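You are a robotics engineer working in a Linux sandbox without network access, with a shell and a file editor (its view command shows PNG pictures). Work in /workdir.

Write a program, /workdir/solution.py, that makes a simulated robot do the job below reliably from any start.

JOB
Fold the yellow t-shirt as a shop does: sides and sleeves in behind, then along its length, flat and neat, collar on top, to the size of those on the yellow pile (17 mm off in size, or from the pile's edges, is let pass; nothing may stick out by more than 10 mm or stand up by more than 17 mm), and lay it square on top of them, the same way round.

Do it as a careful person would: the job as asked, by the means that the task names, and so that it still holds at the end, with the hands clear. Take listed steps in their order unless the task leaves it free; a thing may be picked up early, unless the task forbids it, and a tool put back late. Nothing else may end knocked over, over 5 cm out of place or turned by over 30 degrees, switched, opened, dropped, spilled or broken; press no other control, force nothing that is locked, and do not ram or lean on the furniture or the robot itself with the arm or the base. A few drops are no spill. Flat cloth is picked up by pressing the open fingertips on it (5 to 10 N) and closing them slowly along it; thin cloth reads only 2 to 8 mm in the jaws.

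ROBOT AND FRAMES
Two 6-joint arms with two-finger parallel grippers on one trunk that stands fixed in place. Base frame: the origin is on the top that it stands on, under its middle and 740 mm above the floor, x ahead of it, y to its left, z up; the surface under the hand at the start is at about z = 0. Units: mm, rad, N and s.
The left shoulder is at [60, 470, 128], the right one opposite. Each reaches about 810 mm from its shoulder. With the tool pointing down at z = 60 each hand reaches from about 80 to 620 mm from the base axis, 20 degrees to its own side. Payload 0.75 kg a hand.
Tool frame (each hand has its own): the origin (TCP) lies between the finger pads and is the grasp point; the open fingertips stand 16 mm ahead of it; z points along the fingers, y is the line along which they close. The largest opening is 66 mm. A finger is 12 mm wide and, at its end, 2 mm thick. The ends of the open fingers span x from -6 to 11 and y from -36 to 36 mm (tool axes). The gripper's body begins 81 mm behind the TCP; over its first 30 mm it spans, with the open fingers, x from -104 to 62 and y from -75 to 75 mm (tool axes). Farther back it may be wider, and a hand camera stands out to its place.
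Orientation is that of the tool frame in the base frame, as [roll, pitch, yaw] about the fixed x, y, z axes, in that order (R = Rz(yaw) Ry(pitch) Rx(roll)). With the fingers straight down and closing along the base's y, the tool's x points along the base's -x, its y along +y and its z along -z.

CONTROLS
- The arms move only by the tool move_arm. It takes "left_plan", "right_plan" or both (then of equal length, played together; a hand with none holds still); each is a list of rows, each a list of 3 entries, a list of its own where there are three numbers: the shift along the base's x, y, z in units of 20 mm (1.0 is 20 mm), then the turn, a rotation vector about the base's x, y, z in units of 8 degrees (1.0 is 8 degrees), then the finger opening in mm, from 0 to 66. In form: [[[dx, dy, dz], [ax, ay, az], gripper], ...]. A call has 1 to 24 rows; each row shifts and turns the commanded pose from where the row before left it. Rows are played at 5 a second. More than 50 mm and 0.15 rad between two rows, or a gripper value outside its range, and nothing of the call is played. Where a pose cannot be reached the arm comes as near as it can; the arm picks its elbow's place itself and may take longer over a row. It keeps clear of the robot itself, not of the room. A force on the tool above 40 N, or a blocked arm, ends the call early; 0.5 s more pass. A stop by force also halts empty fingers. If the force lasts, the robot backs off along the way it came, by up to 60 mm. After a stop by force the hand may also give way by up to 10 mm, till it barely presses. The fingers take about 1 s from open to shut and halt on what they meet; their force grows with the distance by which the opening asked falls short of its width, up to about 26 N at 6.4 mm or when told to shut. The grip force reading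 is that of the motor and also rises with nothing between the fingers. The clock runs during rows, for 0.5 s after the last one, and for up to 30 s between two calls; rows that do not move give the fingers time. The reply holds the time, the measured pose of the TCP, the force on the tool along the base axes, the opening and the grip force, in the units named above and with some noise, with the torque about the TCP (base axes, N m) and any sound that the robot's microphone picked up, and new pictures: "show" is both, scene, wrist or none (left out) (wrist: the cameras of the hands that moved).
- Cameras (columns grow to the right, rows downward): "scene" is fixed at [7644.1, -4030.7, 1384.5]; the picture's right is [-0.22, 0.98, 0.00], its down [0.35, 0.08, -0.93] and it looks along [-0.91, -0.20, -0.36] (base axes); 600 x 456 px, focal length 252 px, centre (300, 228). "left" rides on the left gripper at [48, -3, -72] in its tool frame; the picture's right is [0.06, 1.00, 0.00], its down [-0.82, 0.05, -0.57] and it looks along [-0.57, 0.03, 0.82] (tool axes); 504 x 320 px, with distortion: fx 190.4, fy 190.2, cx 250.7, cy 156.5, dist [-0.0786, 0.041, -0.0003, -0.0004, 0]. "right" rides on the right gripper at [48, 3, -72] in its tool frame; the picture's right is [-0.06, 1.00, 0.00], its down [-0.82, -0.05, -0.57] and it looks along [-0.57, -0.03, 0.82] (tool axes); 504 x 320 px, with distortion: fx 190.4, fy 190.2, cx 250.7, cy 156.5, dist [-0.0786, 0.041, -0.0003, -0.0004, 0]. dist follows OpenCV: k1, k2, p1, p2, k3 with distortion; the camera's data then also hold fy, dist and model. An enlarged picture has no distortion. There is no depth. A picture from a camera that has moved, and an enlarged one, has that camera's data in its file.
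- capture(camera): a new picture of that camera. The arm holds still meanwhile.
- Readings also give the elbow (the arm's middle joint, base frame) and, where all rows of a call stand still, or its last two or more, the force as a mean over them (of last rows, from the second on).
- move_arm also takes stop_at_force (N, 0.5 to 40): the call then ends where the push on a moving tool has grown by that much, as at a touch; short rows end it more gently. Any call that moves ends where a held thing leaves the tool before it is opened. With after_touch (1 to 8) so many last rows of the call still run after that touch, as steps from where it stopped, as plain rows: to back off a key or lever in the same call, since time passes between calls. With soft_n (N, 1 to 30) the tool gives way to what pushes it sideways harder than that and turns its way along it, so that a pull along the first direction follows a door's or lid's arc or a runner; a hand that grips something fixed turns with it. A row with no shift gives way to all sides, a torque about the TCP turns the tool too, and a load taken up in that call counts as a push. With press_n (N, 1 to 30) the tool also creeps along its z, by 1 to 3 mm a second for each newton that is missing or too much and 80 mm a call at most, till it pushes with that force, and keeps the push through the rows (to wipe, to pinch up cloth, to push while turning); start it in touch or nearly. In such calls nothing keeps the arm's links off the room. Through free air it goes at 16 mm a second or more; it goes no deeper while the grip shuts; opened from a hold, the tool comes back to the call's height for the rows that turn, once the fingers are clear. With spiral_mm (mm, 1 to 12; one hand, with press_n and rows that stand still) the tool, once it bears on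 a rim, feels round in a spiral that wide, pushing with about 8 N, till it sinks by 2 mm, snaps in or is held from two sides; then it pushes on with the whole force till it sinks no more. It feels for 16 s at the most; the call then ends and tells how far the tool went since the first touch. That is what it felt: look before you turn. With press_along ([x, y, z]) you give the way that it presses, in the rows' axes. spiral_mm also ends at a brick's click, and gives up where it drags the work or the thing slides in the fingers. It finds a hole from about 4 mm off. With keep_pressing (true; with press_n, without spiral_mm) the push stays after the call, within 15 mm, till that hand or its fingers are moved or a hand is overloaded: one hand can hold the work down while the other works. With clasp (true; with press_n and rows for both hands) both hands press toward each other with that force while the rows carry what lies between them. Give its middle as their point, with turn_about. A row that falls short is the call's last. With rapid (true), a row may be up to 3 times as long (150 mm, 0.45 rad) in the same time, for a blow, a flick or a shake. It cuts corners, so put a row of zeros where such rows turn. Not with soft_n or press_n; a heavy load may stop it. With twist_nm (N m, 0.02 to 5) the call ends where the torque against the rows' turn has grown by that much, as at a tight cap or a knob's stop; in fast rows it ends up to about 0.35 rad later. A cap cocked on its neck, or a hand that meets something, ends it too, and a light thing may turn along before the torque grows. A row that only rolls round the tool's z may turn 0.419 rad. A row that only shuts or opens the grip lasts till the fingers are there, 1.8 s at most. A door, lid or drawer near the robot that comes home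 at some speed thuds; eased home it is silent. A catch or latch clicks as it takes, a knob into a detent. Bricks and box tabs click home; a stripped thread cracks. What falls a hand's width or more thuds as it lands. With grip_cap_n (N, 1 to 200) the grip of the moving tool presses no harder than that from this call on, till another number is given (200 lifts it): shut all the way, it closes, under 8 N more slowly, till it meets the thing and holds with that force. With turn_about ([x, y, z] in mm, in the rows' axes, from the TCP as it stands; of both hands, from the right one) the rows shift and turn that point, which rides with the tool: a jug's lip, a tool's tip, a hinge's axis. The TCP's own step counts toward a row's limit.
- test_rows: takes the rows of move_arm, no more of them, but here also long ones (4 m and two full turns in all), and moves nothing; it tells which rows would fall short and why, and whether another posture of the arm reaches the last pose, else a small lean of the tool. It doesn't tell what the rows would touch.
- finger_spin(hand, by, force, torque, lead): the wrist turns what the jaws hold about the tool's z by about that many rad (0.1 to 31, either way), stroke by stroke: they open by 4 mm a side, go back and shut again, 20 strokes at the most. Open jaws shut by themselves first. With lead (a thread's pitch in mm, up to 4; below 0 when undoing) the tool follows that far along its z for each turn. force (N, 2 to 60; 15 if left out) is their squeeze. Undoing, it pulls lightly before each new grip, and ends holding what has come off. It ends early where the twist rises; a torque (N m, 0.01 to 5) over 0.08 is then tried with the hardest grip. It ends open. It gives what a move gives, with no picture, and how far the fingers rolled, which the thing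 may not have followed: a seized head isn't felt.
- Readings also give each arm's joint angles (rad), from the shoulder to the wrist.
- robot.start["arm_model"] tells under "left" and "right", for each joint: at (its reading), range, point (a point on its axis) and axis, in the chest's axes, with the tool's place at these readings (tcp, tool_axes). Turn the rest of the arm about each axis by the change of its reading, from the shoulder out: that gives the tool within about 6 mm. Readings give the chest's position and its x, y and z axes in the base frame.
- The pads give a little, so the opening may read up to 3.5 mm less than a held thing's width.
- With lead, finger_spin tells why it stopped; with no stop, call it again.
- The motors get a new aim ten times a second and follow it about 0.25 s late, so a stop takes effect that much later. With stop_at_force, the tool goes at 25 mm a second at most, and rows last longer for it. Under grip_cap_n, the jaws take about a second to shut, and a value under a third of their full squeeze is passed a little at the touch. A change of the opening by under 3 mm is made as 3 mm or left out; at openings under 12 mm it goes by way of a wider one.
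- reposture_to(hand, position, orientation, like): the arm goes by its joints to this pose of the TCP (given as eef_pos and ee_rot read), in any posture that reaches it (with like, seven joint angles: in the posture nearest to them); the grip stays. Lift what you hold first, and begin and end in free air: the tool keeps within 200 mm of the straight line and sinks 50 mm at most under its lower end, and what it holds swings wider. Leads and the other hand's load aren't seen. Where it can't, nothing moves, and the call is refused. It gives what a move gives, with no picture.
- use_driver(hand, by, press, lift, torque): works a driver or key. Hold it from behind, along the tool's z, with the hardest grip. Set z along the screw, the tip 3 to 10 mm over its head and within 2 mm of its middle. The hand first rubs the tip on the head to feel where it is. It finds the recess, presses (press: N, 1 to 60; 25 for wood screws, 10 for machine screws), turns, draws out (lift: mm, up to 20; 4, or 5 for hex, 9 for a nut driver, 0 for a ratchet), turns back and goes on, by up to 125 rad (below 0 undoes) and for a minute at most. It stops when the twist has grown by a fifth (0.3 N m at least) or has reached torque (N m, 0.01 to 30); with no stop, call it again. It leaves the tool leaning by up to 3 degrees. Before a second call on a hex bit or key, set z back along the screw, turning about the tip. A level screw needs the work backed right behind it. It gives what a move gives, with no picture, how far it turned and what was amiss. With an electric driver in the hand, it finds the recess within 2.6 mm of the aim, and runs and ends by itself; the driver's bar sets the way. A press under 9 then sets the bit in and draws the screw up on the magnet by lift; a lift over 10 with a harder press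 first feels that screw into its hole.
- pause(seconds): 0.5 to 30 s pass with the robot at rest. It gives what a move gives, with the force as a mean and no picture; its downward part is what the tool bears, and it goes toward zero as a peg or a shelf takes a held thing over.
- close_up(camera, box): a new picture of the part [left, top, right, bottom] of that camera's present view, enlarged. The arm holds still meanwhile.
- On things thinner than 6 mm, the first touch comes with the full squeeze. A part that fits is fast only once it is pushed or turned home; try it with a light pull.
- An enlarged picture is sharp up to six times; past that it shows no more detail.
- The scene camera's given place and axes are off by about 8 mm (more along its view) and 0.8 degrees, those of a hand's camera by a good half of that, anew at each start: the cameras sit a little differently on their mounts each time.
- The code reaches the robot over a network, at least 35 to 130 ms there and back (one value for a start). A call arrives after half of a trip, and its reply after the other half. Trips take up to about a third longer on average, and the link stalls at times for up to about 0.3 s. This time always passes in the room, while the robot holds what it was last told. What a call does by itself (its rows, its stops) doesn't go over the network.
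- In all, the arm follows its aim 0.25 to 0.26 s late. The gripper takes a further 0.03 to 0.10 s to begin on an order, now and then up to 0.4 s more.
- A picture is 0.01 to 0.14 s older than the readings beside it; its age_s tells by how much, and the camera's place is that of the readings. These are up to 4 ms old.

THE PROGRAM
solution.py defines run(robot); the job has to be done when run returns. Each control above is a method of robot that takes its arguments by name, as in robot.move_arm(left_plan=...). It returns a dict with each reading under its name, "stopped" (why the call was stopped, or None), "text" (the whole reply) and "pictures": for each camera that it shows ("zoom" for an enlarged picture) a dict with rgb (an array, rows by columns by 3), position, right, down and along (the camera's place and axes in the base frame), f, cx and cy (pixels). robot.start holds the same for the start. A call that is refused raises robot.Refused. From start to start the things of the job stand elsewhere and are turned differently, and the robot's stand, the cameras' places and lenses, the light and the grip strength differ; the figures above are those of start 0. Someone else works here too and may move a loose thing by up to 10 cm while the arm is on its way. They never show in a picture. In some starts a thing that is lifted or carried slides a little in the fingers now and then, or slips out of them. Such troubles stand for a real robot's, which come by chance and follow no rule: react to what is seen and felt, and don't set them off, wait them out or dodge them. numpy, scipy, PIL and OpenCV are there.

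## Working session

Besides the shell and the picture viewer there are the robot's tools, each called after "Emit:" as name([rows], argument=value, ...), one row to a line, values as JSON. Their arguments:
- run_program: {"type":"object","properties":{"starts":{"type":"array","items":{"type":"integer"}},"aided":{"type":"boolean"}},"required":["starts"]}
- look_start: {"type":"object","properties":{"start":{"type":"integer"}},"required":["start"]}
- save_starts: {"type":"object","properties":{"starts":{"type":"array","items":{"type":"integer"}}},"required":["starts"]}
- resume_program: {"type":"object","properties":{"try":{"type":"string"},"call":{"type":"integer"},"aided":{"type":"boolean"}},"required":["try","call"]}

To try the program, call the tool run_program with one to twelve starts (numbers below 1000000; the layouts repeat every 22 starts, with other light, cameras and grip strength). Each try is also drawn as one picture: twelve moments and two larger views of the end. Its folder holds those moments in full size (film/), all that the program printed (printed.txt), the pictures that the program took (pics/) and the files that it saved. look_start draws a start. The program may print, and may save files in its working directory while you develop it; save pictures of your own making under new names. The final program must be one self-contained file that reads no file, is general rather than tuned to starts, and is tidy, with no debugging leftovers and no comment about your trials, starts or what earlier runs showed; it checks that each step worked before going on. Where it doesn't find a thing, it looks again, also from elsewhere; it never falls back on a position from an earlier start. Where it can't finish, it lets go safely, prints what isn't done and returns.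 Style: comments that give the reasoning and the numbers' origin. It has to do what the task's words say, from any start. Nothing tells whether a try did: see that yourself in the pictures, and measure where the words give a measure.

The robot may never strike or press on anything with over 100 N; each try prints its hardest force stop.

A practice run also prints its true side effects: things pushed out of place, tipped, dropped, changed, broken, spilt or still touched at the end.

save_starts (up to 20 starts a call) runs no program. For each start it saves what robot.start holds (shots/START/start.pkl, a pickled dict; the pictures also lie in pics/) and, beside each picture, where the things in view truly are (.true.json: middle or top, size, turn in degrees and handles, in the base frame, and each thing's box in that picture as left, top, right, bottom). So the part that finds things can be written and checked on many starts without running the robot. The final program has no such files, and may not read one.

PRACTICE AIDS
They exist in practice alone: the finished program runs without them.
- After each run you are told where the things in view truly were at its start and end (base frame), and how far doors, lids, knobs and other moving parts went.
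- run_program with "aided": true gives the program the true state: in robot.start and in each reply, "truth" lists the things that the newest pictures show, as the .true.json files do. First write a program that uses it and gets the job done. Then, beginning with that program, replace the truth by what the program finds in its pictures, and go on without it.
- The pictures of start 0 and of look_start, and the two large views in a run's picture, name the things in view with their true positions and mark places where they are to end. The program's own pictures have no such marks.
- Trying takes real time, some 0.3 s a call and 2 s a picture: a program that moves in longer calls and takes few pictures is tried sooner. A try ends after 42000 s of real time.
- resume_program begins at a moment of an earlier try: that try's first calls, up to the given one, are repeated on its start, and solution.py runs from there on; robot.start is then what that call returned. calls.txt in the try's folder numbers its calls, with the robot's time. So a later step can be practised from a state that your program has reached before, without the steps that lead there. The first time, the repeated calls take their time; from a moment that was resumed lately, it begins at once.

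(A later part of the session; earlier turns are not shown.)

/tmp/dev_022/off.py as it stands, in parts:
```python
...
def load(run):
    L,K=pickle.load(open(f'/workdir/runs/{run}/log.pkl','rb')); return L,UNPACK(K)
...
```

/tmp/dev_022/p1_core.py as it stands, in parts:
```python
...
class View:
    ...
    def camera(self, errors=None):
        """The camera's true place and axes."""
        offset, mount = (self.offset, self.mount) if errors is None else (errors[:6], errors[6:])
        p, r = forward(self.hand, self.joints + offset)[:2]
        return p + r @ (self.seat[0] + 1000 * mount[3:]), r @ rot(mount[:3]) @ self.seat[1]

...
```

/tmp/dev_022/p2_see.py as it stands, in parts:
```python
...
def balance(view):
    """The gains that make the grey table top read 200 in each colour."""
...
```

```bash
cd /workdir/dev; sed -n 195,330p p1_core.py
```

```text
        self.robot = robot
        self.reading = robot.start
        self.offset = {h: np.zeros(6) for h in HANDS}     # true minus read joint angles
        self.mount = {h: np.zeros(6) for h in HANDS}      # the camera's turn and shift on its mount
        self.aim = {h: self.read_pose(h) for h in HANDS}  # the commanded pose, as it is read
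        self.goal = {h: self.read_joints(h) for h in HANDS}   # where the joints are meant to be, as read
        self.way = {h: np.zeros(6) for h in HANDS}        # the side of its friction band that each joint is on
        self.grip = {h: OPEN for h in HANDS}
        self.skyline = lambda points: np.zeros(len(points))   # heights to keep above, once the table is known
        self.spot = {}                                    # the last spot that each hand was sent to
        self.gain = {h: np.ones(3, np.float32) for h in HANDS}    # takes out each camera's colour cast

    def read_pose(self, hand):
        return (np.array(self.reading[hand + "_eef_pos"], float),
                Rotation.from_euler("xyz", self.reading[hand + "_ee_rot"]).as_matrix())

    def read_joints(self, hand):
        """Joint angles from the tool's pose, which is read finer than they are."""
        q = inverse(hand, *self.read_pose(hand))
        if q[2] < Q_MIN[2] - 0.1:     # near the stretch the pose tells little about the elbow
            q = np.delete(self.reading[hand + "_joint angles"], 2)
            q = q * ([-1, 1, 1, -1, 1, -1] if hand == "left" else 1)
        return q

    def joints(self, hand):
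        return self.goal[hand] + self.offset[hand]

    def tip(self, hand):
        """Where the fingertips are measured to be."""
        return fingertips(hand, self.read_joints(hand) + self.offset[hand])

    def width(self, hand):
        return self.reading[hand + "_width"]

    def call(self, control, **arguments):
        reply = getattr(self.robot, control)(**arguments)
        if "left_eef_pos" in reply:
            self.reading = reply
        TRACE(self, control, arguments, reply)  # DEV
        return reply

    def rows(self, hand, path, openings):
        """The rows for true joint angles, each led by the friction that the joints will meet."""
        here, rows = self.read_joints(hand), []
        for q, opening in zip(path, openings):
            q = self.goal[hand] = q - self.offset[hand]
            moving = np.abs(q - here) > rad(0.12)
            self.way[hand] = np.where(moving, np.sign(q - here), self.way[hand])
            here = np.where(moving, q, here)
            band, sag = lag(q)
            (p0, r0), (p, r) = self.aim[hand], forward(hand, q + self.way[hand] * band - sag)[:2]
            if opening > 0 and opening != self.grip[hand] and np.linalg.norm(p - p0) < 1.2:
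                # A row that only moves the fingers would wait for them, for seconds if they are hindered.
                p = p0 + [0, 0, 1.2 if p0[2] < p[2] else -1.2]
            rows.append([((p - p0) / 20).round(5).tolist(), (rot_vector(r @ r0.T) / rad(8)).round(5).tolist(),
                         float(opening)])
            self.aim[hand], self.grip[hand] = (p, r), float(opening)
        return rows

    def play(self, paths, grips=None, learn=0., **options):
        """Runs lists of true joint angles, one a row.  Returns False if the arms were stopped short.

        What is left of the error afterwards is put down, by the share `learn`, to the command being
        elsewhere than thought; so `learn` must be 0 where the hand is meant to press on something.
        """
        count = max(len(p) for p in paths.values())
        rows, parts = {}, np.ones(count)
        for hand, path in paths.items():
            q = np.array([self.joints(hand), *path])
            rows[hand] = self.rows(hand, path, np.broadcast_to((grips or {}).get(hand, self.grip[hand]), count))
            # A row is cut up if it is too long, or if it raises a stretched arm so fast that this reads as a push.
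            parts = np.max([parts, -np.diff(q[:, 1]) / np.where(q[:-1, 2] < 1, 0.12, 0.5),
                            [max(np.linalg.norm(r[0]) / 7.2, np.linalg.norm(r[1]) / 3.1) for r in rows[hand]]], axis=0)
        rows = {h: [[[x / n for x in shift], [x / n for x in turn], opening]
                    for (shift, turn, opening), n in zip(plan, map(math.ceil, parts)) for _ in range(n)]
                for h, plan in rows.items()}
        for first in range(0, int(np.ceil(parts).sum()), 24):
            plans = {h: plan[first:first + 24] for h, plan in rows.items()}
            rapid = any(np.linalg.norm(row[0]) > 2.48 or np.linalg.norm(row[1]) > 1.06   # a plain row's limits
                        for plan in plans.values() for row in plan)
            reply = self.call("move_arm", **{h + "_plan": plans[h] for h in plans}, **options,
                              **({"rapid": True} if rapid else {}))
            if reply["stopped"] or any("out of reach" in key for key in reply):
                for hand in paths:
                    self.aim[hand], self.goal[hand] = self.read_pose(hand), self.read_joints(hand)
                return False
        for hand in paths:
            (p, r), (p1, r1) = forward(hand, self.goal[hand])[:2], self.read_pose(hand)
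            self.aim[hand] = (self.aim[hand][0] + learn * np.clip(p1 - p, -15, 15),
                              rot(learn * rot_vector(r1 @ r.T)) @ self.aim[hand][1])
        return True

    def clear(self, goals, starts=None):
        """Whether a swing to these joint angles keeps off the pole, the other arm and what lies on the table."""
        starts = starts or {h: self.joints(h) for h in HANDS}
        ends = {**starts, **goals}
        # The way may be as tight as its ends are, but no tighter.
        floor = {h: min(forward(h, starts[h])[0][2], forward(h, ends[h])[0][2], 190) - 12 for h in goals}
        pole = {h: min(pole_gap(h, starts[h]), pole_gap(h, ends[h]), 30) - 4 for h in goals}
        apart = max(min(arm_gap(starts), arm_gap(ends), 70) - 4, 10)
        for t in np.linspace(0, 1, 16)[1:]:
            joints = {h: starts[h] + t * (ends[h] - starts[h]) for h in HANDS}
            if arm_gap(joints) < apart or any(pole_gap(h, joints[h]) < pole[h] or self.intrusion(h, joints[h]) > 25
                                              or forward(h, joints[h])[0][2] < floor[h] for h in goals):
                return False
        return True

    def intrusion(self, hand, q, headroom=0.):
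        """How deep the gripper's body, the wrist or the forearm would dip into what stands about.

        If headroom is asked for, the fingertips count too.
        """
        p, r, elbow, wrist = forward(hand, q)
        points = np.vstack([p + SHELL @ r.T, wrist - 50 * UP, (wrist + elbow) / 2 - 50 * UP]
                           + ([p + TIP * r[:, 2]] if headroom else []))
        return max(0., (self.skyline(points) + headroom - points[:, 2]).max())

    def swing(self, goals, rest=0, **options):
        """Goes to true joint angles along a straight line in joint space, in rapid rows of even length."""
        curves = {h: np.linspace(self.joints(h), q, 24) for h, q in goals.items()}
        spans = []
        for hand, curve in curves.items():
            poses = [forward(hand, q)[:2] for q in curve]
            spans.append([max(np.linalg.norm(b[0] - a[0]) / 100, angle_between(a[1], b[1]) / 0.33)
                          for a, b in zip(poses, poses[1:])])
        done = np.r_[0, np.cumsum(np.max(spans, axis=0) + 1e-9)]
        marks = np.r_[np.linspace(0, done[-1], math.ceil(done[-1]) + 1)[1:], [done[-1]] * rest]
        return self.play({h: np.stack([np.interp(marks, done, joint) for joint in c.T], 1)
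                          for h, c in curves.items()}, **options)

    def travel(self, goals, **options):
        """A swing, if need be by way of other postures; drawn in, an arm can turn freely about its waist."""
        here = {h: self.joints(h) for h in HANDS}
        free = [h for h in HANDS if h in goals or self.grip[h] > 0]     # a hand that holds cloth stays put
        drawn = {h: np.r_[here[h][0], DRAWN_IN] for h in free}
        turned = {h: np.r_[goals.get(h, here[h])[0], DRAWN_IN] for h in free}
```

```bash
cd /workdir/dev; cat off.py fk.py fake.py t6.py t18.py t22.py t26.py t27.py t17.py t13.py t21.py res.py; ls /workdir/runs | tr '\n' ' '; df -h /workdir | tail -1
```

```text
# offline helpers
import sys, os, glob, json
for f in ['p0_dev.py']+sorted(glob.glob('/workdir/dev/p[1-8]_*.py')):
    exec(compile(open(os.path.join('/workdir/dev',f)).read(),f,'exec'))
np.set_printoptions(suppress=True,linewidth=200,precision=2)
class FakeRobot:
    def __init__(s,start): s.start=start
def UNPACK(x):
    if isinstance(x,list): return [UNPACK(y) for y in x]
    if isinstance(x,dict):
        if '__view__' in x:
            v=View.__new__(View); v.fellow=np.r_[0,DRAWN_IN]; v.unhidden=None; v.gain=np.ones(3,np.float32); v.__dict__.update(x['__view__'])
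            if v.rgb.ndim<3: v.rgb=np.ascontiguousarray(cv2.imdecode(v.rgb,1)[...,::-1])
            return v
        return {k:UNPACK(v) for k,v in x.items()}
    return x
def load(run):
    L,K=pickle.load(open(f'/workdir/runs/{run}/log.pkl','rb')); return L,UNPACK(K)
def save(path,img): cv2.imwrite(path,np.ascontiguousarray(np.clip(img,0,255).astype(np.uint8)[...,::-1]))
def tile(ims,cols,labels=None):
    ims=[np.clip(i if i.ndim==3 else np.dstack([i]*3),0,255).astype(np.uint8) for i in ims]
    h=max(i.shape[0] for i in ims);w=max(i.shape[1] for i in ims)
    W=np.zeros((h*((len(ims)+cols-1)//cols),w*cols,3),np.uint8)
    for k,i in enumerate(ims):
        y,x=(k//cols)*h,(k%cols)*w; W[y:y+i.shape[0],x:x+i.shape[1]]=i
        if labels: cv2.putText(W,str(labels[k]),(x+3,y+14),0,.5,(255,0,255),1,cv2.LINE_AA)
    return W
def grid(img,P,step=50):
    """plan image turned so that x is up and y is left, with a labelled grid"""
    im=np.ascontiguousarray(np.clip(img,0,255).astype(np.uint8)[::-1,::-1]); H,W=im.shape[:2]
    x0,y0=P.origin; x1,y1=P.xy[-1,-1]
    for x in range(int(np.ceil(x0/step))*step,int(x1)+1,step):
        r=int(round((x1-x)/P.cell)); cv2.putText(im,str(x),(1,r-2),0,.35,(200,0,0),1,cv2.LINE_AA)
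        for y in range(int(np.ceil(y0/step))*step,int(y1)+1,step):
            c=int(round((y1-y)/P.cell)); cv2.drawMarker(im,(c,r),(255,0,0),cv2.MARKER_CROSS,5)
    for y in range(int(np.ceil(y0/step))*step,int(y1)+1,step):
        cv2.putText(im,str(y),(int((y1-y)/P.cell)+2,H-3),0,.35,(200,0,0),1,cv2.LINE_AA)
    return im
def px(P,xy):
    x1,y1=P.xy[-1,-1]; return (int(round((y1-xy[1])/P.cell)),int(round((x1-xy[0])/P.cell)))
def marks(im,P,T):
    if not T: return im
    for k,c in enumerate(T['own_corners']+[T['neck']]):
        cv2.circle(im,px(P,c),3,(0,0,255),-1); cv2.putText(im,['h0','h1','s2','s3','n'][k],tuple(np.add(px(P,c),(4,-3)).tolist()),0,.4,(0,0,255),1,cv2.LINE_AA)
    return im
from fake import *
P=Plan((340,170),np.array([340,340]),2.); m=np.full(P.shape+(3,),200,np.uint8); F=Frame((145,130),rad(-11))
h=np.vstack([HALF_YOKE,[(48,150),(95,222),(170,185),(165,150),(430,150)]]); pts=F.world(np.vstack([h,h[::-1]*[1,-1]]))
cv2.fillPoly(m,[((pts-P.origin)/P.cell)[:,::-1].round().astype(np.int32)],(230,190,70))
dry(sys.argv[1],int(sys.argv[2]),(P,m))
# kinematic stand-in for dry runs: no physics, pictures of a plain table with an optional plan-view texture
from off import *
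import off
class Fake:
    class Refused(Exception): pass
    def __init__(s,start=13):
        s.start=pickle.load(open(f'/workdir/shots/{start}/start.pkl','rb')); s.t=0; s.rows=0
        s.start['truth']=json.load(open(f'/workdir/shots/{start}/pics/000_scene.true.json'))['things']
        s.P={h:(np.array(s.start[h+'_eef_pos']),Rotation.from_euler('xyz',s.start[h+'_ee_rot']).as_matrix()) for h in HANDS}
        s.g={h:66. for h in HANDS}; s.seat={}; s.tex=None
        for h in HANDS:
            p=s.start['pictures'][h]; P,R=s.P[h]
            s.seat[h]=(R.T@(p['position']-P),R.T@np.array([p['right'],p['down'],p['along']]).T)
    def rep(s,**k):
        r=dict(stopped=None,text='',time_s=round(s.t,1),pictures={},truth=s.start['truth'])
        for h in HANDS:
            r[h+'_eef_pos']=s.P[h][0].tolist();r[h+'_ee_rot']=Rotation.from_matrix(s.P[h][1]).as_euler('xyz').tolist()
            r[h+'_width']=max(s.g[h],4);r[h+'_wrist_force']=[0,0,0];r[h+'_grasp_force']=0
            r[h+'_joint angles']=np.insert(inverse(h,*s.P[h])*([-1,1,1,-1,1,-1] if h=='left' else 1),2,0)
        r.update(k);return r
    def move_arm(s,left_plan=None,right_plan=None,rapid=False,press_n=None,stop_at_force=None,**k):
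        pl={h:p for h,p in zip(HANDS,(left_plan,right_plan)) if p}
        n={len(p) for p in pl.values()};assert len(n)==1;n=n.pop();assert 1<=n<=24
        assert not(rapid and press_n)
        for i in range(n):
            for h,p in pl.items():
                d,a,g=p[i];m=3 if rapid else 1
                assert np.linalg.norm(d)*20<=50*m and np.linalg.norm(a)*rad(8)<=.15*m and 0<=g<=66,p[i]
                s.P[h]=(s.P[h][0]+np.array(d)*20,rot(np.array(a)*rad(8))@s.P[h][1]);s.g[h]=g
                q=inverse(h,*s.P[h])
                if not(np.all(q>Q_MIN-[.07,.06,.2,.1,.2,.1]) and np.all(q<Q_MAX+.07)): print('FAKE unreachable',h,q,s.P[h][0],'call',len(off._LOG)+1)
                if pole_gap(h,q)<0: print('FAKE pole',h,s.P[h][0],'call',len(off._LOG)+1)
            if arm_gap({h:inverse(h,*s.P[h]) for h in HANDS})<0: print('FAKE arms',[s.P[h][0] for h in HANDS],'call',len(off._LOG)+1)
        if press_n:
            for h in pl: p,r=s.P[h]; s.P[h]=(at(p,16*-r[2,2]+2),r)
        s.t+=n*.2+.6;return s.rep()
    def pause(s,seconds): s.t+=seconds;return s.rep()
    def pic(s,h,box=None):
        if h=='scene': return s.start['pictures'][h]
        p=dict(s.start['pictures'][h]);P,R=s.P[h];p['position']=P+R@s.seat[h][0];M=R@s.seat[h][1];p['right'],p['down'],p['along']=M.T
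        p['dist']=np.zeros(5);p['fy']=p['f']
        if box: z=504/(box[2]-box[0]);p['f']=p['fy']=p['f']*z;p['cx']=(p['cx']-box[0])*z;p['cy']=(p['cy']-box[1])*z
        p['rgb']=np.full((320,504,3),170,np.uint8)
        if s.tex is not None:
            v,u=np.mgrid[:320,:504];d=np.dstack([(u+.5-p['cx'])/p['f'],(v+.5-p['cy'])/p['f'],np.ones(u.shape)])@M.T
            xy=p['position'][:2]+d[...,:2]*(p['position'][2]/np.maximum(-d[...,2:],1e-3))
            pl,img=s.tex;ij=((xy-pl.origin)/pl.cell).astype(np.float32)
            p['rgb']=cv2.remap(np.clip(img*.85,0,255).astype(np.uint8),ij[...,1],ij[...,0],cv2.INTER_LINEAR,borderValue=(170,170,170))
        return p
    def capture(s,camera): return s.rep(pictures={camera:s.pic(camera)})
    def close_up(s,camera,box): return s.rep(pictures={'zoom':s.pic(camera,box)})
def dry(exp,start=13,tex=None):
    os.makedirs('/tmp/dry',exist_ok=True);os.chdir('/tmp/dry')
    exec(compile(open('/workdir/dev/'+exp).read(),exp,'exec'),off.__dict__)
    F=Fake(start);F.tex=tex;off.run(F);print('sim time',F.t)
if __name__=='__main__': dry(sys.argv[1],int(sys.argv[2]) if len(sys.argv)>2 else 13)
from off import *
ims=[];lab=[]
S=[int(x) for x in sys.argv[1].split(',')]
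for s in S:
    L,K=load(f'012_start{s}' if s<11 else f'013_start{s}')
    P=Plan((250 if s!=17 else -150,0),np.array([600,560]),3.)
    V=K['scan']+K['survey']
    for v in V: v.gain=balance(v)
    m=P.mosaic(V,0)[0]
    ims.append(grid(m,P,200)); lab.append(f'{s}')
save('/tmp/a.png',tile(ims,4,lab))
from off import *
import time
def relief(P,views,zs,win=5.):
    groups={}
    for v in views: groups.setdefault((v.hand,tuple(v.joints.round(3))),[]).append(v)
    sc=[]
    for z in zs:
        ims=[]
        for g in groups.values():
            lay=[P.lay(v,z) for v in g]
            w=np.array([l[1] for l in lay]).astype(float)**6; 
            gs=np.array([np.log(l[0][...,:2].mean(2).clip(5)) for l in lay])
            hp=np.array([cv2.GaussianBlur(x,(0,0),1.0/P.cell)-cv2.GaussianBlur(x,(0,0),4/P.cell) for x in gs])
            a=((hp*w).sum(0)/(w.sum(0)+1e-30)).astype(np.float32); ok=(np.max([l[1] for l in lay],0)>.1).astype(np.float32)
            a=a/np.sqrt(cv2.GaussianBlur(a*a,(0,0),win/P.cell)+1e-6)
            ims.append((a*ok,ok))
        num=0;den=0
        for (a,oa),(b,ob) in itertools.combinations(ims,2):
            num=num+a*b; den=den+oa*ob
        sc.append(cv2.GaussianBlur(num,(0,0),win/P.cell)/(cv2.GaussianBlur(den,(0,0),win/P.cell)+.2))
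    sc=np.array(sc); return np.array(zs)[sc.argmax(0)],sc.max(0),len(groups)
if __name__=='__main__':
    R=sys.argv[1]; S=[int(x) for x in sys.argv[2].split(',')]; key=sys.argv[3]
    ims=[];lab=[]
    for s in S:
        L,K=load(f'{R}_start{s}'); T=K[key+'_T']; t=time.time()
        P=Plan(T['centre'],np.array([150,140]),1.25)
        H,q,n=relief(P,K[key],np.arange(-4,70,2.))
        m=P.mosaic(K[key],18)[0]
        g=m[...,:2].mean(2); m=m*(1+1.2*(g-cv2.GaussianBlur(g,(0,0),12))/np.maximum(g,30))[...,None]
        c=cv2.applyColorMap(np.clip(H*4,0,255).astype(np.uint8),cv2.COLORMAP_TURBO)[...,::-1]*np.clip(q/.5,0,1)[...,None]
        ims+=[marks(grid(m*.95,P,100),P,T),grid(c,P,100)]; lab+=[f'{s} {T["top_z"]}',f'n={n} {time.time()-t:.0f}s']
    save('/tmp/a.png',tile(ims,6,lab))
from t18 import *
R=sys.argv[1]; ims=[];lab=[]
for a in sys.argv[2].split(','):
    s,keys=a.split(':'); L,K=load(f'{R}_start{s}')
    for key in keys.split('+'):
        if not K.get(key): continue
        T=K[key+'_T']; base=62 if T['centre'][2]>45 else 0
        P=Plan(T['centre'],np.array([150,145]),1.25)
        H,q,n=relief(P,K[key],np.r_[0,np.arange(base+1,base+64,3.)])
        Hs=cv2.GaussianBlur(ndimage.median_filter(H,7),(0,0),2)
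        P2=Plan(T['centre'],np.array([150,145]),.8)
        m=P2.mosaic(K[key][:4],base+20)[0]
        g=m[...,:2].mean(2); m=m*(1+1.0*(g-cv2.GaussianBlur(g,(0,0),16))/np.maximum(g,30))[...,None]
        c=cv2.applyColorMap(np.clip((H-base)*255/50,0,255).astype(np.uint8),cv2.COLORMAP_TURBO)[...,::-1]*np.clip(q/.4,0,1)[...,None]
        im=marks(grid(m*.95,P2,100),P2,T); c=cv2.resize(grid(c,P,1000),im.shape[1::-1])
        if base:
            t=max([x for c_,a_,r in L[-40:] for x in r.get('truth') or [] if x['name'].startswith('folded')]+[dict(centre=[229,-265,0],corners=None)],key=lambda x:x['centre'][2])
            F=K.get('pile_frame',(229,-265,rad(-28))); F=Frame(F[:2],F[2])
            for x in (im,c): cv2.polylines(x,[np.array([px(P2,F.world((a*114.5,b*94.5))) for a,b in ((1,1),(1,-1),(-1,-1),(-1,1))])],True,(0,160,0),1)
        ims+=[np.hstack([im,cv2.resize(c,None,fx=.5,fy=1)[:0].reshape(im.shape[0],0,3)]),c]; lab+=[f'{s} {key} {T["top_z"]-base}','']
save('/tmp/a.png',tile(ims,int(sys.argv[3]) if len(sys.argv)>3 else 4,lab))
from off import *
PL=json.load(open('piles.json'))
ims=[];lab=[]
for s in map(int,sys.argv[1].split(',')):
    L,K=load(f'012_start{s}' if s<11 else f'013_start{s}')
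    P=Plan(PL[str(s)][3:],np.array([150,150]),.8)
    V=K['scan']
    for v in V: v.gain=balance(v)
    best=max(V,key=lambda v:P.lay(v,15)[1].mean())
    m=P.mosaic([v for v in V if np.allclose(v.joints,best.joints,atol=.01)],15)[0]
    g=m[...,:2].mean(2); m=m*(1+1.0*(g-cv2.GaussianBlur(g,(0,0),16))/np.maximum(g,30))[...,None]
    T=[x for c,a,r in L for x in r.get('truth') or [] if x['name']=='yellow t-shirt']
    im=marks(grid(m,P,50),P,T[-1] if T else None)
    if s==13:
        for p in ((108,108),(290,58)): cv2.circle(im,px(P,p),6,(0,160,0),2)
    ims.append(im); lab.append(f'{s} {len(V)}')
save('/tmp/a.png',tile(ims,4,lab))
from off import *
PL=json.load(open('piles.json'))
ims=[];lab=[]
for s in (11,19,10,4):
    L,K=load(f'012_start{s}' if s<11 else f'013_start{s}')
    p=PL[str(s)]; P=Plan(p[:2],np.array([150,150]),.8); F=Frame(p[:2],rad(p[2]))
    V=K['scan']
    for v in V: v.gain=balance(v)
    best=max(V,key=lambda v:P.lay(v,55)[1].mean())
    m=P.mosaic([best],55)[0]
    im=grid(m,P,100); cv2.polylines(im,[np.array([px(P,F.world((a*114.5,b*94.5))) for a,b in ((1,1),(1,-1),(-1,-1),(-1,1))])],True,(0,160,0),1)
    ims.append(im); lab.append(f'{s} {best.camera()[0].round()}')
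L,K=load('013_start15')
a=tile(ims,4,lab); b=tile([K['survey'][k].rgb for k in (0,11,20)],3)
save('/tmp/a.png',tile([a,b],1))
from off import *
R=sys.argv[1]; S=[int(x) for x in sys.argv[2].split(',')]; key0=sys.argv[3]
c=eval(sys.argv[4]); half=np.array(eval(sys.argv[5])); cell=float(sys.argv[6]); cols=int(sys.argv[7]); z=float(sys.argv[8]) if len(sys.argv)>8 else 6
ims=[];lab=[]
for s in S:
    L,K=load(f'{R}_start{s}')
    key=key0
    if key.endswith('*'): key=max([k for k in K if k.startswith(key[:-1]) and not k.endswith('_T')],default='none')
    P=Plan(c,half,cell)
    m=P.mosaic(K[key],z)[0] if K.get(key) else np.zeros(P.shape+(3,))
    g=m[...,:2].mean(2); m=m*(1+1.2*(g-cv2.GaussianBlur(g,(0,0),12/cell))/np.maximum(g,30))[...,None]
    T=K.get(key+'_T')
    ims.append(marks(grid(m*.95,P,100),P,T)); lab.append(f'{s} {key} {T["top_z"] if T else ""} '+(str([int(c[2]) for c in T["own_corners"]]) if T else ''))
save('/tmp/a.png',tile(ims,cols,lab))
from off import *
R=sys.argv[1]; S=[int(x) for x in sys.argv[2].split(',')]; keys=sys.argv[3].split(',')
ims=[];lab=[]
for s in S:
    L,K=load(f'{R}_start{s}')
    for key in keys:
        for k,v in enumerate(K.get(key,[])):
            ims.append(v.rgb); lab.append(f'{s} {key}{k}')
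save('/tmp/a.png',tile(ims,int(sys.argv[4]),lab))
from off import *
ims=[];lab=[]
for a in sys.argv[1].split(','):
    R,s,c0,c1=(a.split(':')+['0','9999'])[:4]
    L,K=load(f'{R}_start{s}')
    for what,c,v in K['peek']:
        if int(c0)<=c<=int(c1): ims.append(cv2.resize(v.rgb,None,fx=.75,fy=.75,interpolation=cv2.INTER_AREA)); lab.append(f'{R} {s} {what} {c} {v.hand}')
save('/tmp/a.png',tile(ims,4,lab))
from off import *
print("STATES = {")
for run in sys.argv[1:]:
    L,K=load(run); V={v.hand:v for k in K if isinstance(K[k],list) for v in K[k] if isinstance(v,View)}
    print("   ",run.split('start')[1],":",{h:(V[h].offset.round(6).tolist(),V[h].mount.round(6).tolist(),V[h].gain.astype(float).round(3).tolist(),round(float(np.degrees(rot_vector(V[h].seat[1]))[0]),3)) for h in HANDS},",")
print('''}
def RESTORE(A, start):
    for h in HANDS:
        A.offset[h][:], A.mount[h][:], A.gain[h][:] = STATES[start][h][:3]
        A.grip[h] = 66. if A.width(h) > 60 else 0. if A.width(h) < 12 else A.width(h)
        r = forward(h, A.joints(h))[1]; lean = unit(r[:2, 2]) * math.acos(max(-1., min(1., -r[2, 2]))); tip = A.tip(h)
        A.spot[h] = make_spot(tip, tip[2], heading((tool(0, lean).T @ r)[:2, 0] * [1, -1]), lean)
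        A.aim[h] = forward(h, A.goal[h] - lag(A.goal[h])[1])[:2]
''')
006_start13 007_start0 007_start13 007_start17 007_start21 009_start0 009_start13 009_start16 009_start17 009_start57 009_start79 010_start101 010_start123 010_start13 010_start145 010_start167 010_start189 010_start211 010_start233 010_start255 010_start35 010_start57 010_start79 011_start101 011_start123 011_start13 011_start145 011_start167 011_start189 011_start211 011_start233 011_start255 011_start35 011_start57 011_start79 012_start0 012_start1 012_start10 012_start2 012_start3 012_start4 012_start5 012_start6 012_start7 012_start8 012_start9 013_start11 013_start12 013_start13 013_start14 013_start15 013_start16 013_start17 013_start18 013_start19 013_start20 013_start21 014_start101 014_start123 014_start13 014_start145 014_start167 014_start189 014_start211 014_start233 014_start255 014_start35 014_start57 014_start79 015_start13 016_start101 016_start123 016_start13 016_start145 016_start167 016_start189 016_start211 016_start233 016_start255 016_start35 016_start57 016_start79 017_start101 017_start123 017_start13 017_start145 017_start167 017_start189 017_start211 017_start233 017_start255 017_start35 017_start57 017_start79 018_start101 018_start123 018_start13 018_start145 018_start167 018_start189 018_start211 018_start233 018_start255 018_start35 018_start57 018_start79 019_start13 020_start13 021_start13 022_start13 /dev/vda        252G  3.7G   78G   5% /
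```

```bash
cd /workdir/dev; python3 t6.py 0,1,2,3,4,5,6,7,8,9,10,11 && cp /tmp/a.png /tmp/a1.png; python3 t6.py 12,13,14,15,16,17,18,19,20,21; sed -n 330,345p p1_core.py; python3 - <<'E'
import json
t=json.load(open('/workdir/shots/13/pics/000_scene.true.json'))
print(json.dumps(t)[:3000])
E
```

```text
        turned = {h: np.r_[goals.get(h, here[h])[0], DRAWN_IN] for h in free}
        dice = np.random.default_rng(0)

        def detour(start):
            return {h: np.clip((start[h] + goals.get(h, drawn[h]) + drawn[h]) / 3 + dice.normal(0, 0.3, 6), Q_MIN, Q_MAX)
                    for h in free}

        routes = itertools.chain(
            [[goals]], [[{h: goals[h]}, goals] for h in goals], [[{h: drawn[h]}, goals] for h in free],
            [[drawn, goals], [drawn, turned, goals]], ([detour(here), goals] for _ in range(150)))
        for route in routes:
            stands = list(itertools.accumulate(route, lambda a, b: {**a, **b}, initial=here))
            if all(self.clear(leg, stand) for leg, stand in zip(route, stands)):
                for leg in route[:-1]:
                    self.swing(leg)
                return self.swing(goals, **options)
{"time_s": 0.0, "things": [{"name": "yellow t-shirt", "centre": [195.0, 89.0, 24.0], "corners": [[156.0, 204.0, 27.0], [76.0, 139.0, 12.0], [214.0, -17.0, 11.0], [309.0, 60.0, 1.0]], "top_z": 68.0, "own_corners": [[177.0, 113.0, 1.0], [174.0, 88.0, 1.0], [235.0, 52.0, 1.0], [114.0, 73.0, 7.0]], "lies_open": 0.24, "neck": [251.0, 112.0, 10.0], "box": [230, 190, 319, 270]}, {"name": "tape roll", "centre": [531.0, -497.0, 24.0], "size": [110.0, 110.0, 48.0], "yaw": -90.0, "tilt": 0, "foot_top_z": [0.0, 48.0], "box": [462, 119, 510, 159]}, {"name": "folded yellow t-shirt", "centre": [229.0, -265.0, 52.0], "size": [189.0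, 229.0, 21.0], "yaw": -118.0, "tilt": 0, "foot_top_z": [42.0, 62.0], "box": [373, 177, 468, 271]}, {"name": "folded yellow t-shirt", "centre": [225.0, -260.0, 31.0], "size": [189.0, 229.0, 21.0], "yaw": -117.0, "tilt": 0, "foot_top_z": [18.0, 43.0], "box": [370, 184, 436, 275]}, {"name": "folded yellow t-shirt", "centre": [228.0, -268.0, 10.0], "size": [189.0, 229.0, 21.0], "yaw": -120.0, "tilt": 0, "foot_top_z": [-2.0, 22.0], "box": [374, 245, 432, 277]}, {"name": "forme leaflet", "centre": [552.0, -788.0, 133.0], "size": [420.0, 193.0, 265.0], "yaw": 0.0, "tilt": 0, "foot_top_z": [0.0, 265.0], "box": [530, 84, 600, 205]}, {"name": "card box", "centre": [761.0, -476.0, 18.0], "size": [94.0, 58.0, 36.0], "yaw": 98.0, "tilt": 0, "foot_top_z": [0.0, 36.0], "box": [446, 76, 484, 99]}]}
```

View /tmp/a1.png

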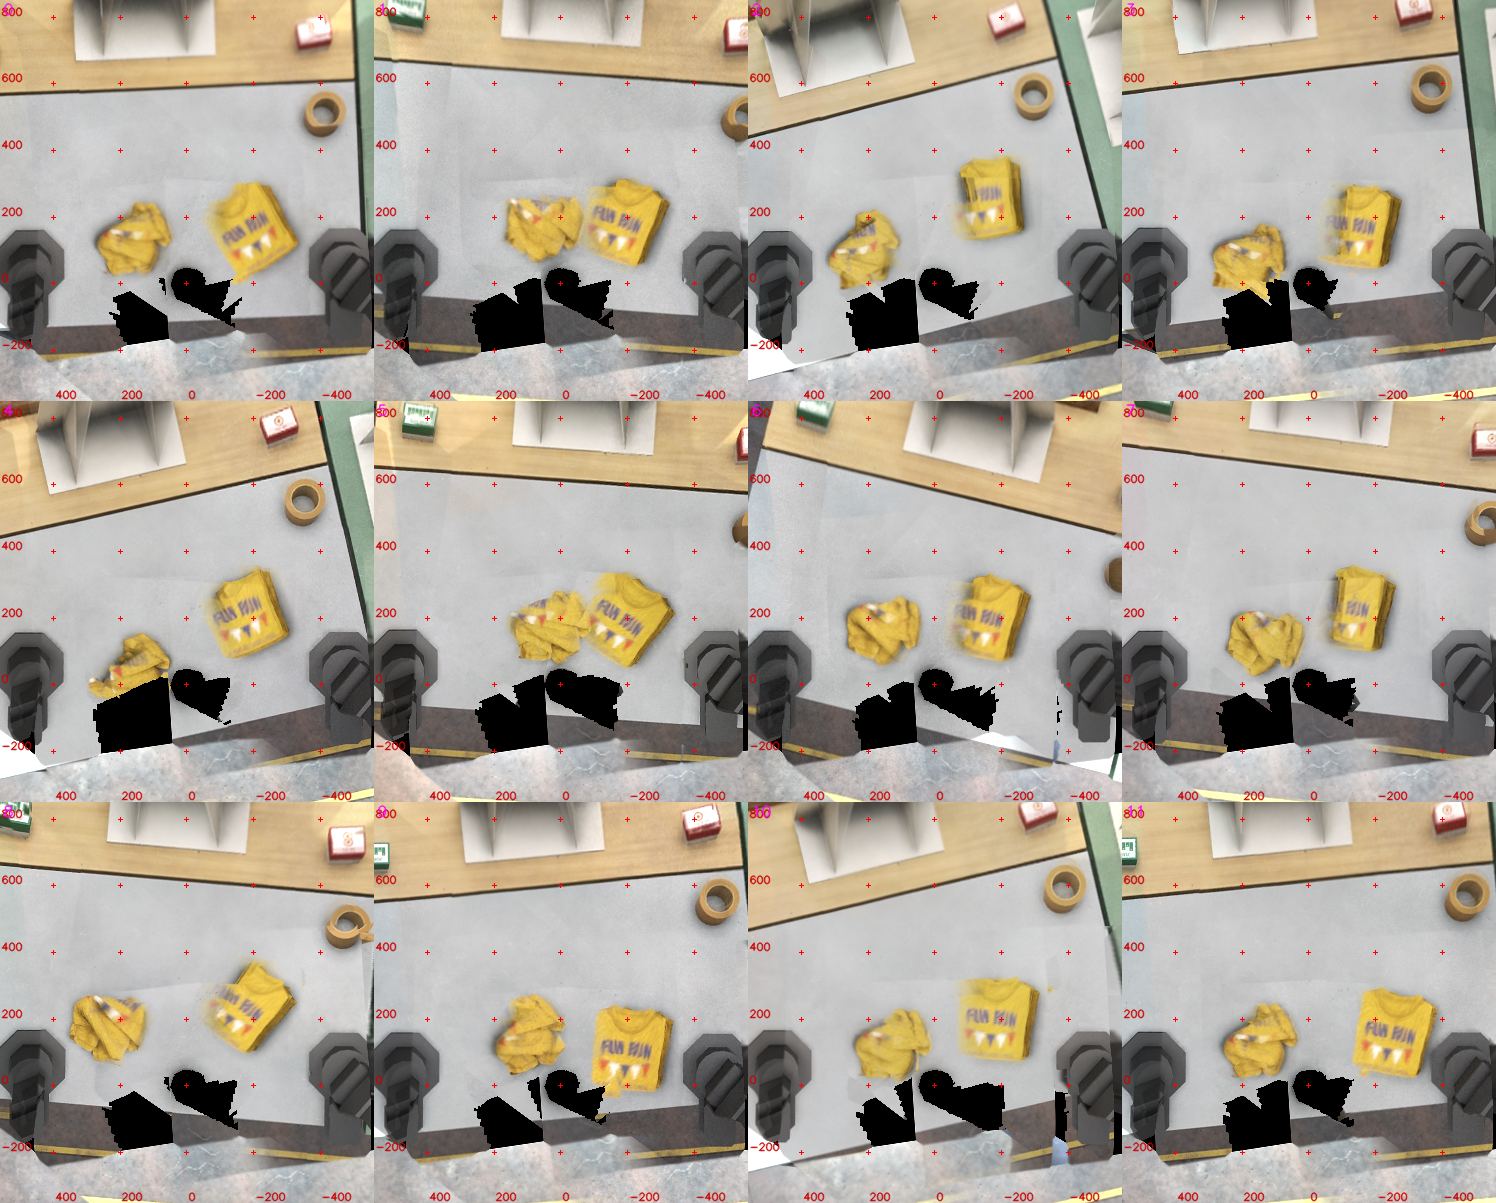

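View /tmp/a.png

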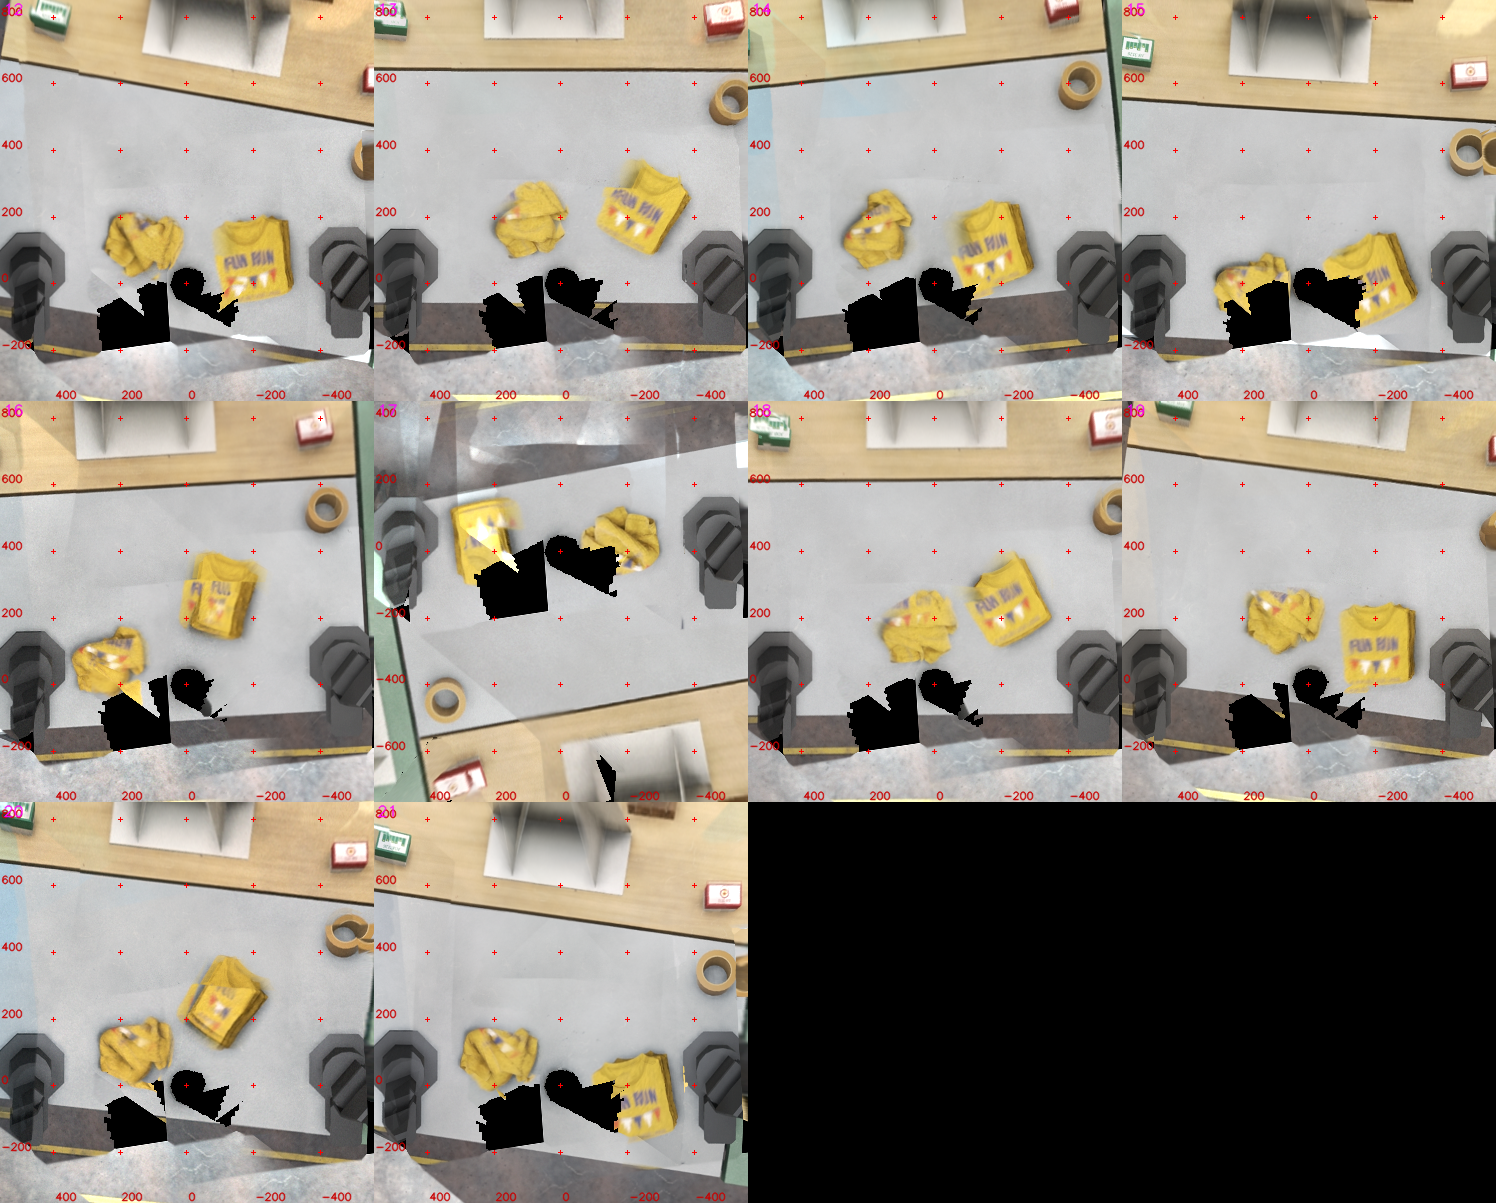

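```bash
cd /workdir/dev; git init -q . 2>/dev/null; mv p4_hands.py p5_hands.py; mv p5_fold.py p7_fold.py; mkdir -p old; mv e[1-9].py e10.py lib0.py lib1.py old_p1_core.txt t[1-5].py t[7-9].py t1[0-2].py old/ 2>/dev/null; git add -A >/dev/null 2>&1; git -c user.name=a -c user.email=a@a commit -qm state022 2>&1 | tail -1
cat > t30.py <<'E'
from off import *
for s in (2,13,17):
    L,K=load(f'012_start{s}' if s<11 else f'013_start{s}')
    for v in K['scan']+K['survey'][::3]:
        print(s,v.hand,v.camera()[0].round(),v.k[0,0].round(),balance(v),v.rgb.mean().round())
E
python3 t30.py
```

```text
bash: line 109: git: command not found
2 left [ 54. 226. 484.] 190.0 [1.2  1.14 1.12] 81.0
2 right [ 135. -186.  491.] 190.0 [1.2  1.16 1.16] 86.0
2 left [-26. 182. 489.] 190.0 [1.53 1.54 1.53] 80.0
2 right [ 167. -421.  415.] 190.0 [1.3  1.27 1.27] 87.0
2 left [304. 497. 405.] 190.0 [1.16 1.1  1.08] 104.0
2 right [ -59. -269.  487.] 190.0 [1.42 1.44 1.46] 79.0
2 right [ 275. -268.  490.] 190.0 [1.27 1.23 1.23] 82.0
2 left [338. 582. 407.] 190.0 [1.17 1.17 1.17] 96.0
2 left [167. 413. 410.] 190.0 [1.19 1.14 1.12] 106.0
2 right [ 165. -421.  410.] 190.0 [1.24 1.21 1.21] 86.0
2 left [-262.  310.  407.] 190.0 [1.55 1.52 1.52] 77.0
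2 left [278. 344. 324.] 190.0 [1.2 1.2 1.2] 75.0
2 right [239. -51. 332.] 190.0 [1.28 1.28 1.28] 78.0
2 left [225. 390. 275.] 190.0 [1.18 1.14 1.11] 103.0
2 right [252. -45. 286.] 190.0 [1.23 1.19 1.2 ] 103.0
2 left [250.  58. 337.] 190.0 [1.12 1.12 1.12] 86.0
2 right [ 275. -337.  320.] 190.0 [1.37 1.37 1.37] 74.0
2 left [259.  53. 282.] 190.0 [1.08 1.03 1.01] 123.0
2 right [ 231. -393.  279.] 190.0 [1.21 1.18 1.18] 96.0
13 left [ 54. 226. 481.] 190.0 [1.04 1.01 1.02] 105.0
13 right [ 137. -177.  493.] 190.0 [0.94 1.01 1.05] 109.0
13 left [-21. 184. 480.] 190.0 [1.5  1.56 1.6 ] 92.0
13 right [ 162. -417.  414.] 190.0 [1.05 1.12 1.16] 108.0
13 left [311. 495. 401.] 190.0 [0.94 0.91 0.92] 122.0
13 right [ -66. -273.  495.] 190.0 [1.4  1.61 1.69] 92.0
13 right [ 280. -260.  495.] 190.0 [1.05 1.12 1.16] 102.0
13 left [343. 580. 403.] 190.0 [1.07 1.07 1.07] 96.0
13 left [166. 417. 406.] 190.0 [1.06 1.04 1.04] 117.0
13 right [ 167. -416.  414.] 190.0 [0.98 1.05 1.09] 108.0
13 left [-258.  322.  394.] 190.0 [1.26 1.27 1.3 ] 97.0
13 left [280. 338. 322.] 190.0 [0.98 0.98 0.98] 115.0
13 right [247. -60. 339.] 190.0 [1.05 1.05 1.05] 107.0
13 left [227. 385. 272.] 190.0 [0.96 0.93 0.94] 140.0
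13 right [261. -53. 294.] 190.0 [0.97 1.04 1.08] 130.0
13 left [246.  50. 329.] 190.0 [1.02 1.02 1.02] 115.0
13 right [ 274. -342.  329.] 190.0 [1.12 1.12 1.12] 100.0
13 left [256.  46. 282.] 190.0 [0.97 0.94 0.95] 144.0
13 right [ 216. -386.  280.] 190.0 [1.   1.08 1.12] 115.0
17 left [ 53. 229. 493.] 190.0 [0.98 0.99 1.  ] 108.0
17 right [ 141. -174.  489.] 190.0 [1.14 1.13 1.14] 93.0
17 left [-25. 188. 490.] 190.0 [1.   1.01 1.01] 115.0
17 right [ 168. -412.  407.] 190.0 [1.11 1.1  1.11] 103.0
17 left [312. 494. 407.] 190.0 [1.64 1.75 1.79] 88.0
17 right [ -70. -272.  488.] 190.0 [1.03 1.02 1.02] 119.0
17 right [ 286. -266.  486.] 190.0 [1.6  1.69 1.74] 94.0
17 left [345. 582. 411.] 190.0 [1.26 1.26 1.26] 90.0
17 left [164. 416. 412.] 190.0 [1.06 1.07 1.08] 103.0
17 right [ 166. -412.  408.] 190.0 [1.1  1.09 1.1 ] 103.0
17 left [-259.  319.  410.] 190.0 [1.04 1.05 1.05] 119.0
17 left [277. 340. 332.] 190.0 [1.04 1.04 1.04] 97.0
17 right [249. -57. 339.] 190.0 [1.17 1.17 1.17] 87.0
17 left [224. 389. 280.] 190.0 [1.75 1.9  1.96] 95.0
17 right [262. -50. 288.] 190.0 [1.56 1.65 1.71] 99.0
17 left [243.  52. 341.] 190.0 [1.22 1.22 1.22] 81.0
17 right [ 280. -343.  327.] 190.0 [1.07 1.07 1.07] 95.0
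17 left [257.  45. 292.] 190.0 [1.71 1.85 1.92] 86.0
17 right [ 227. -385.  276.] 190.0 [1.33 1.39 1.46] 94.0
```

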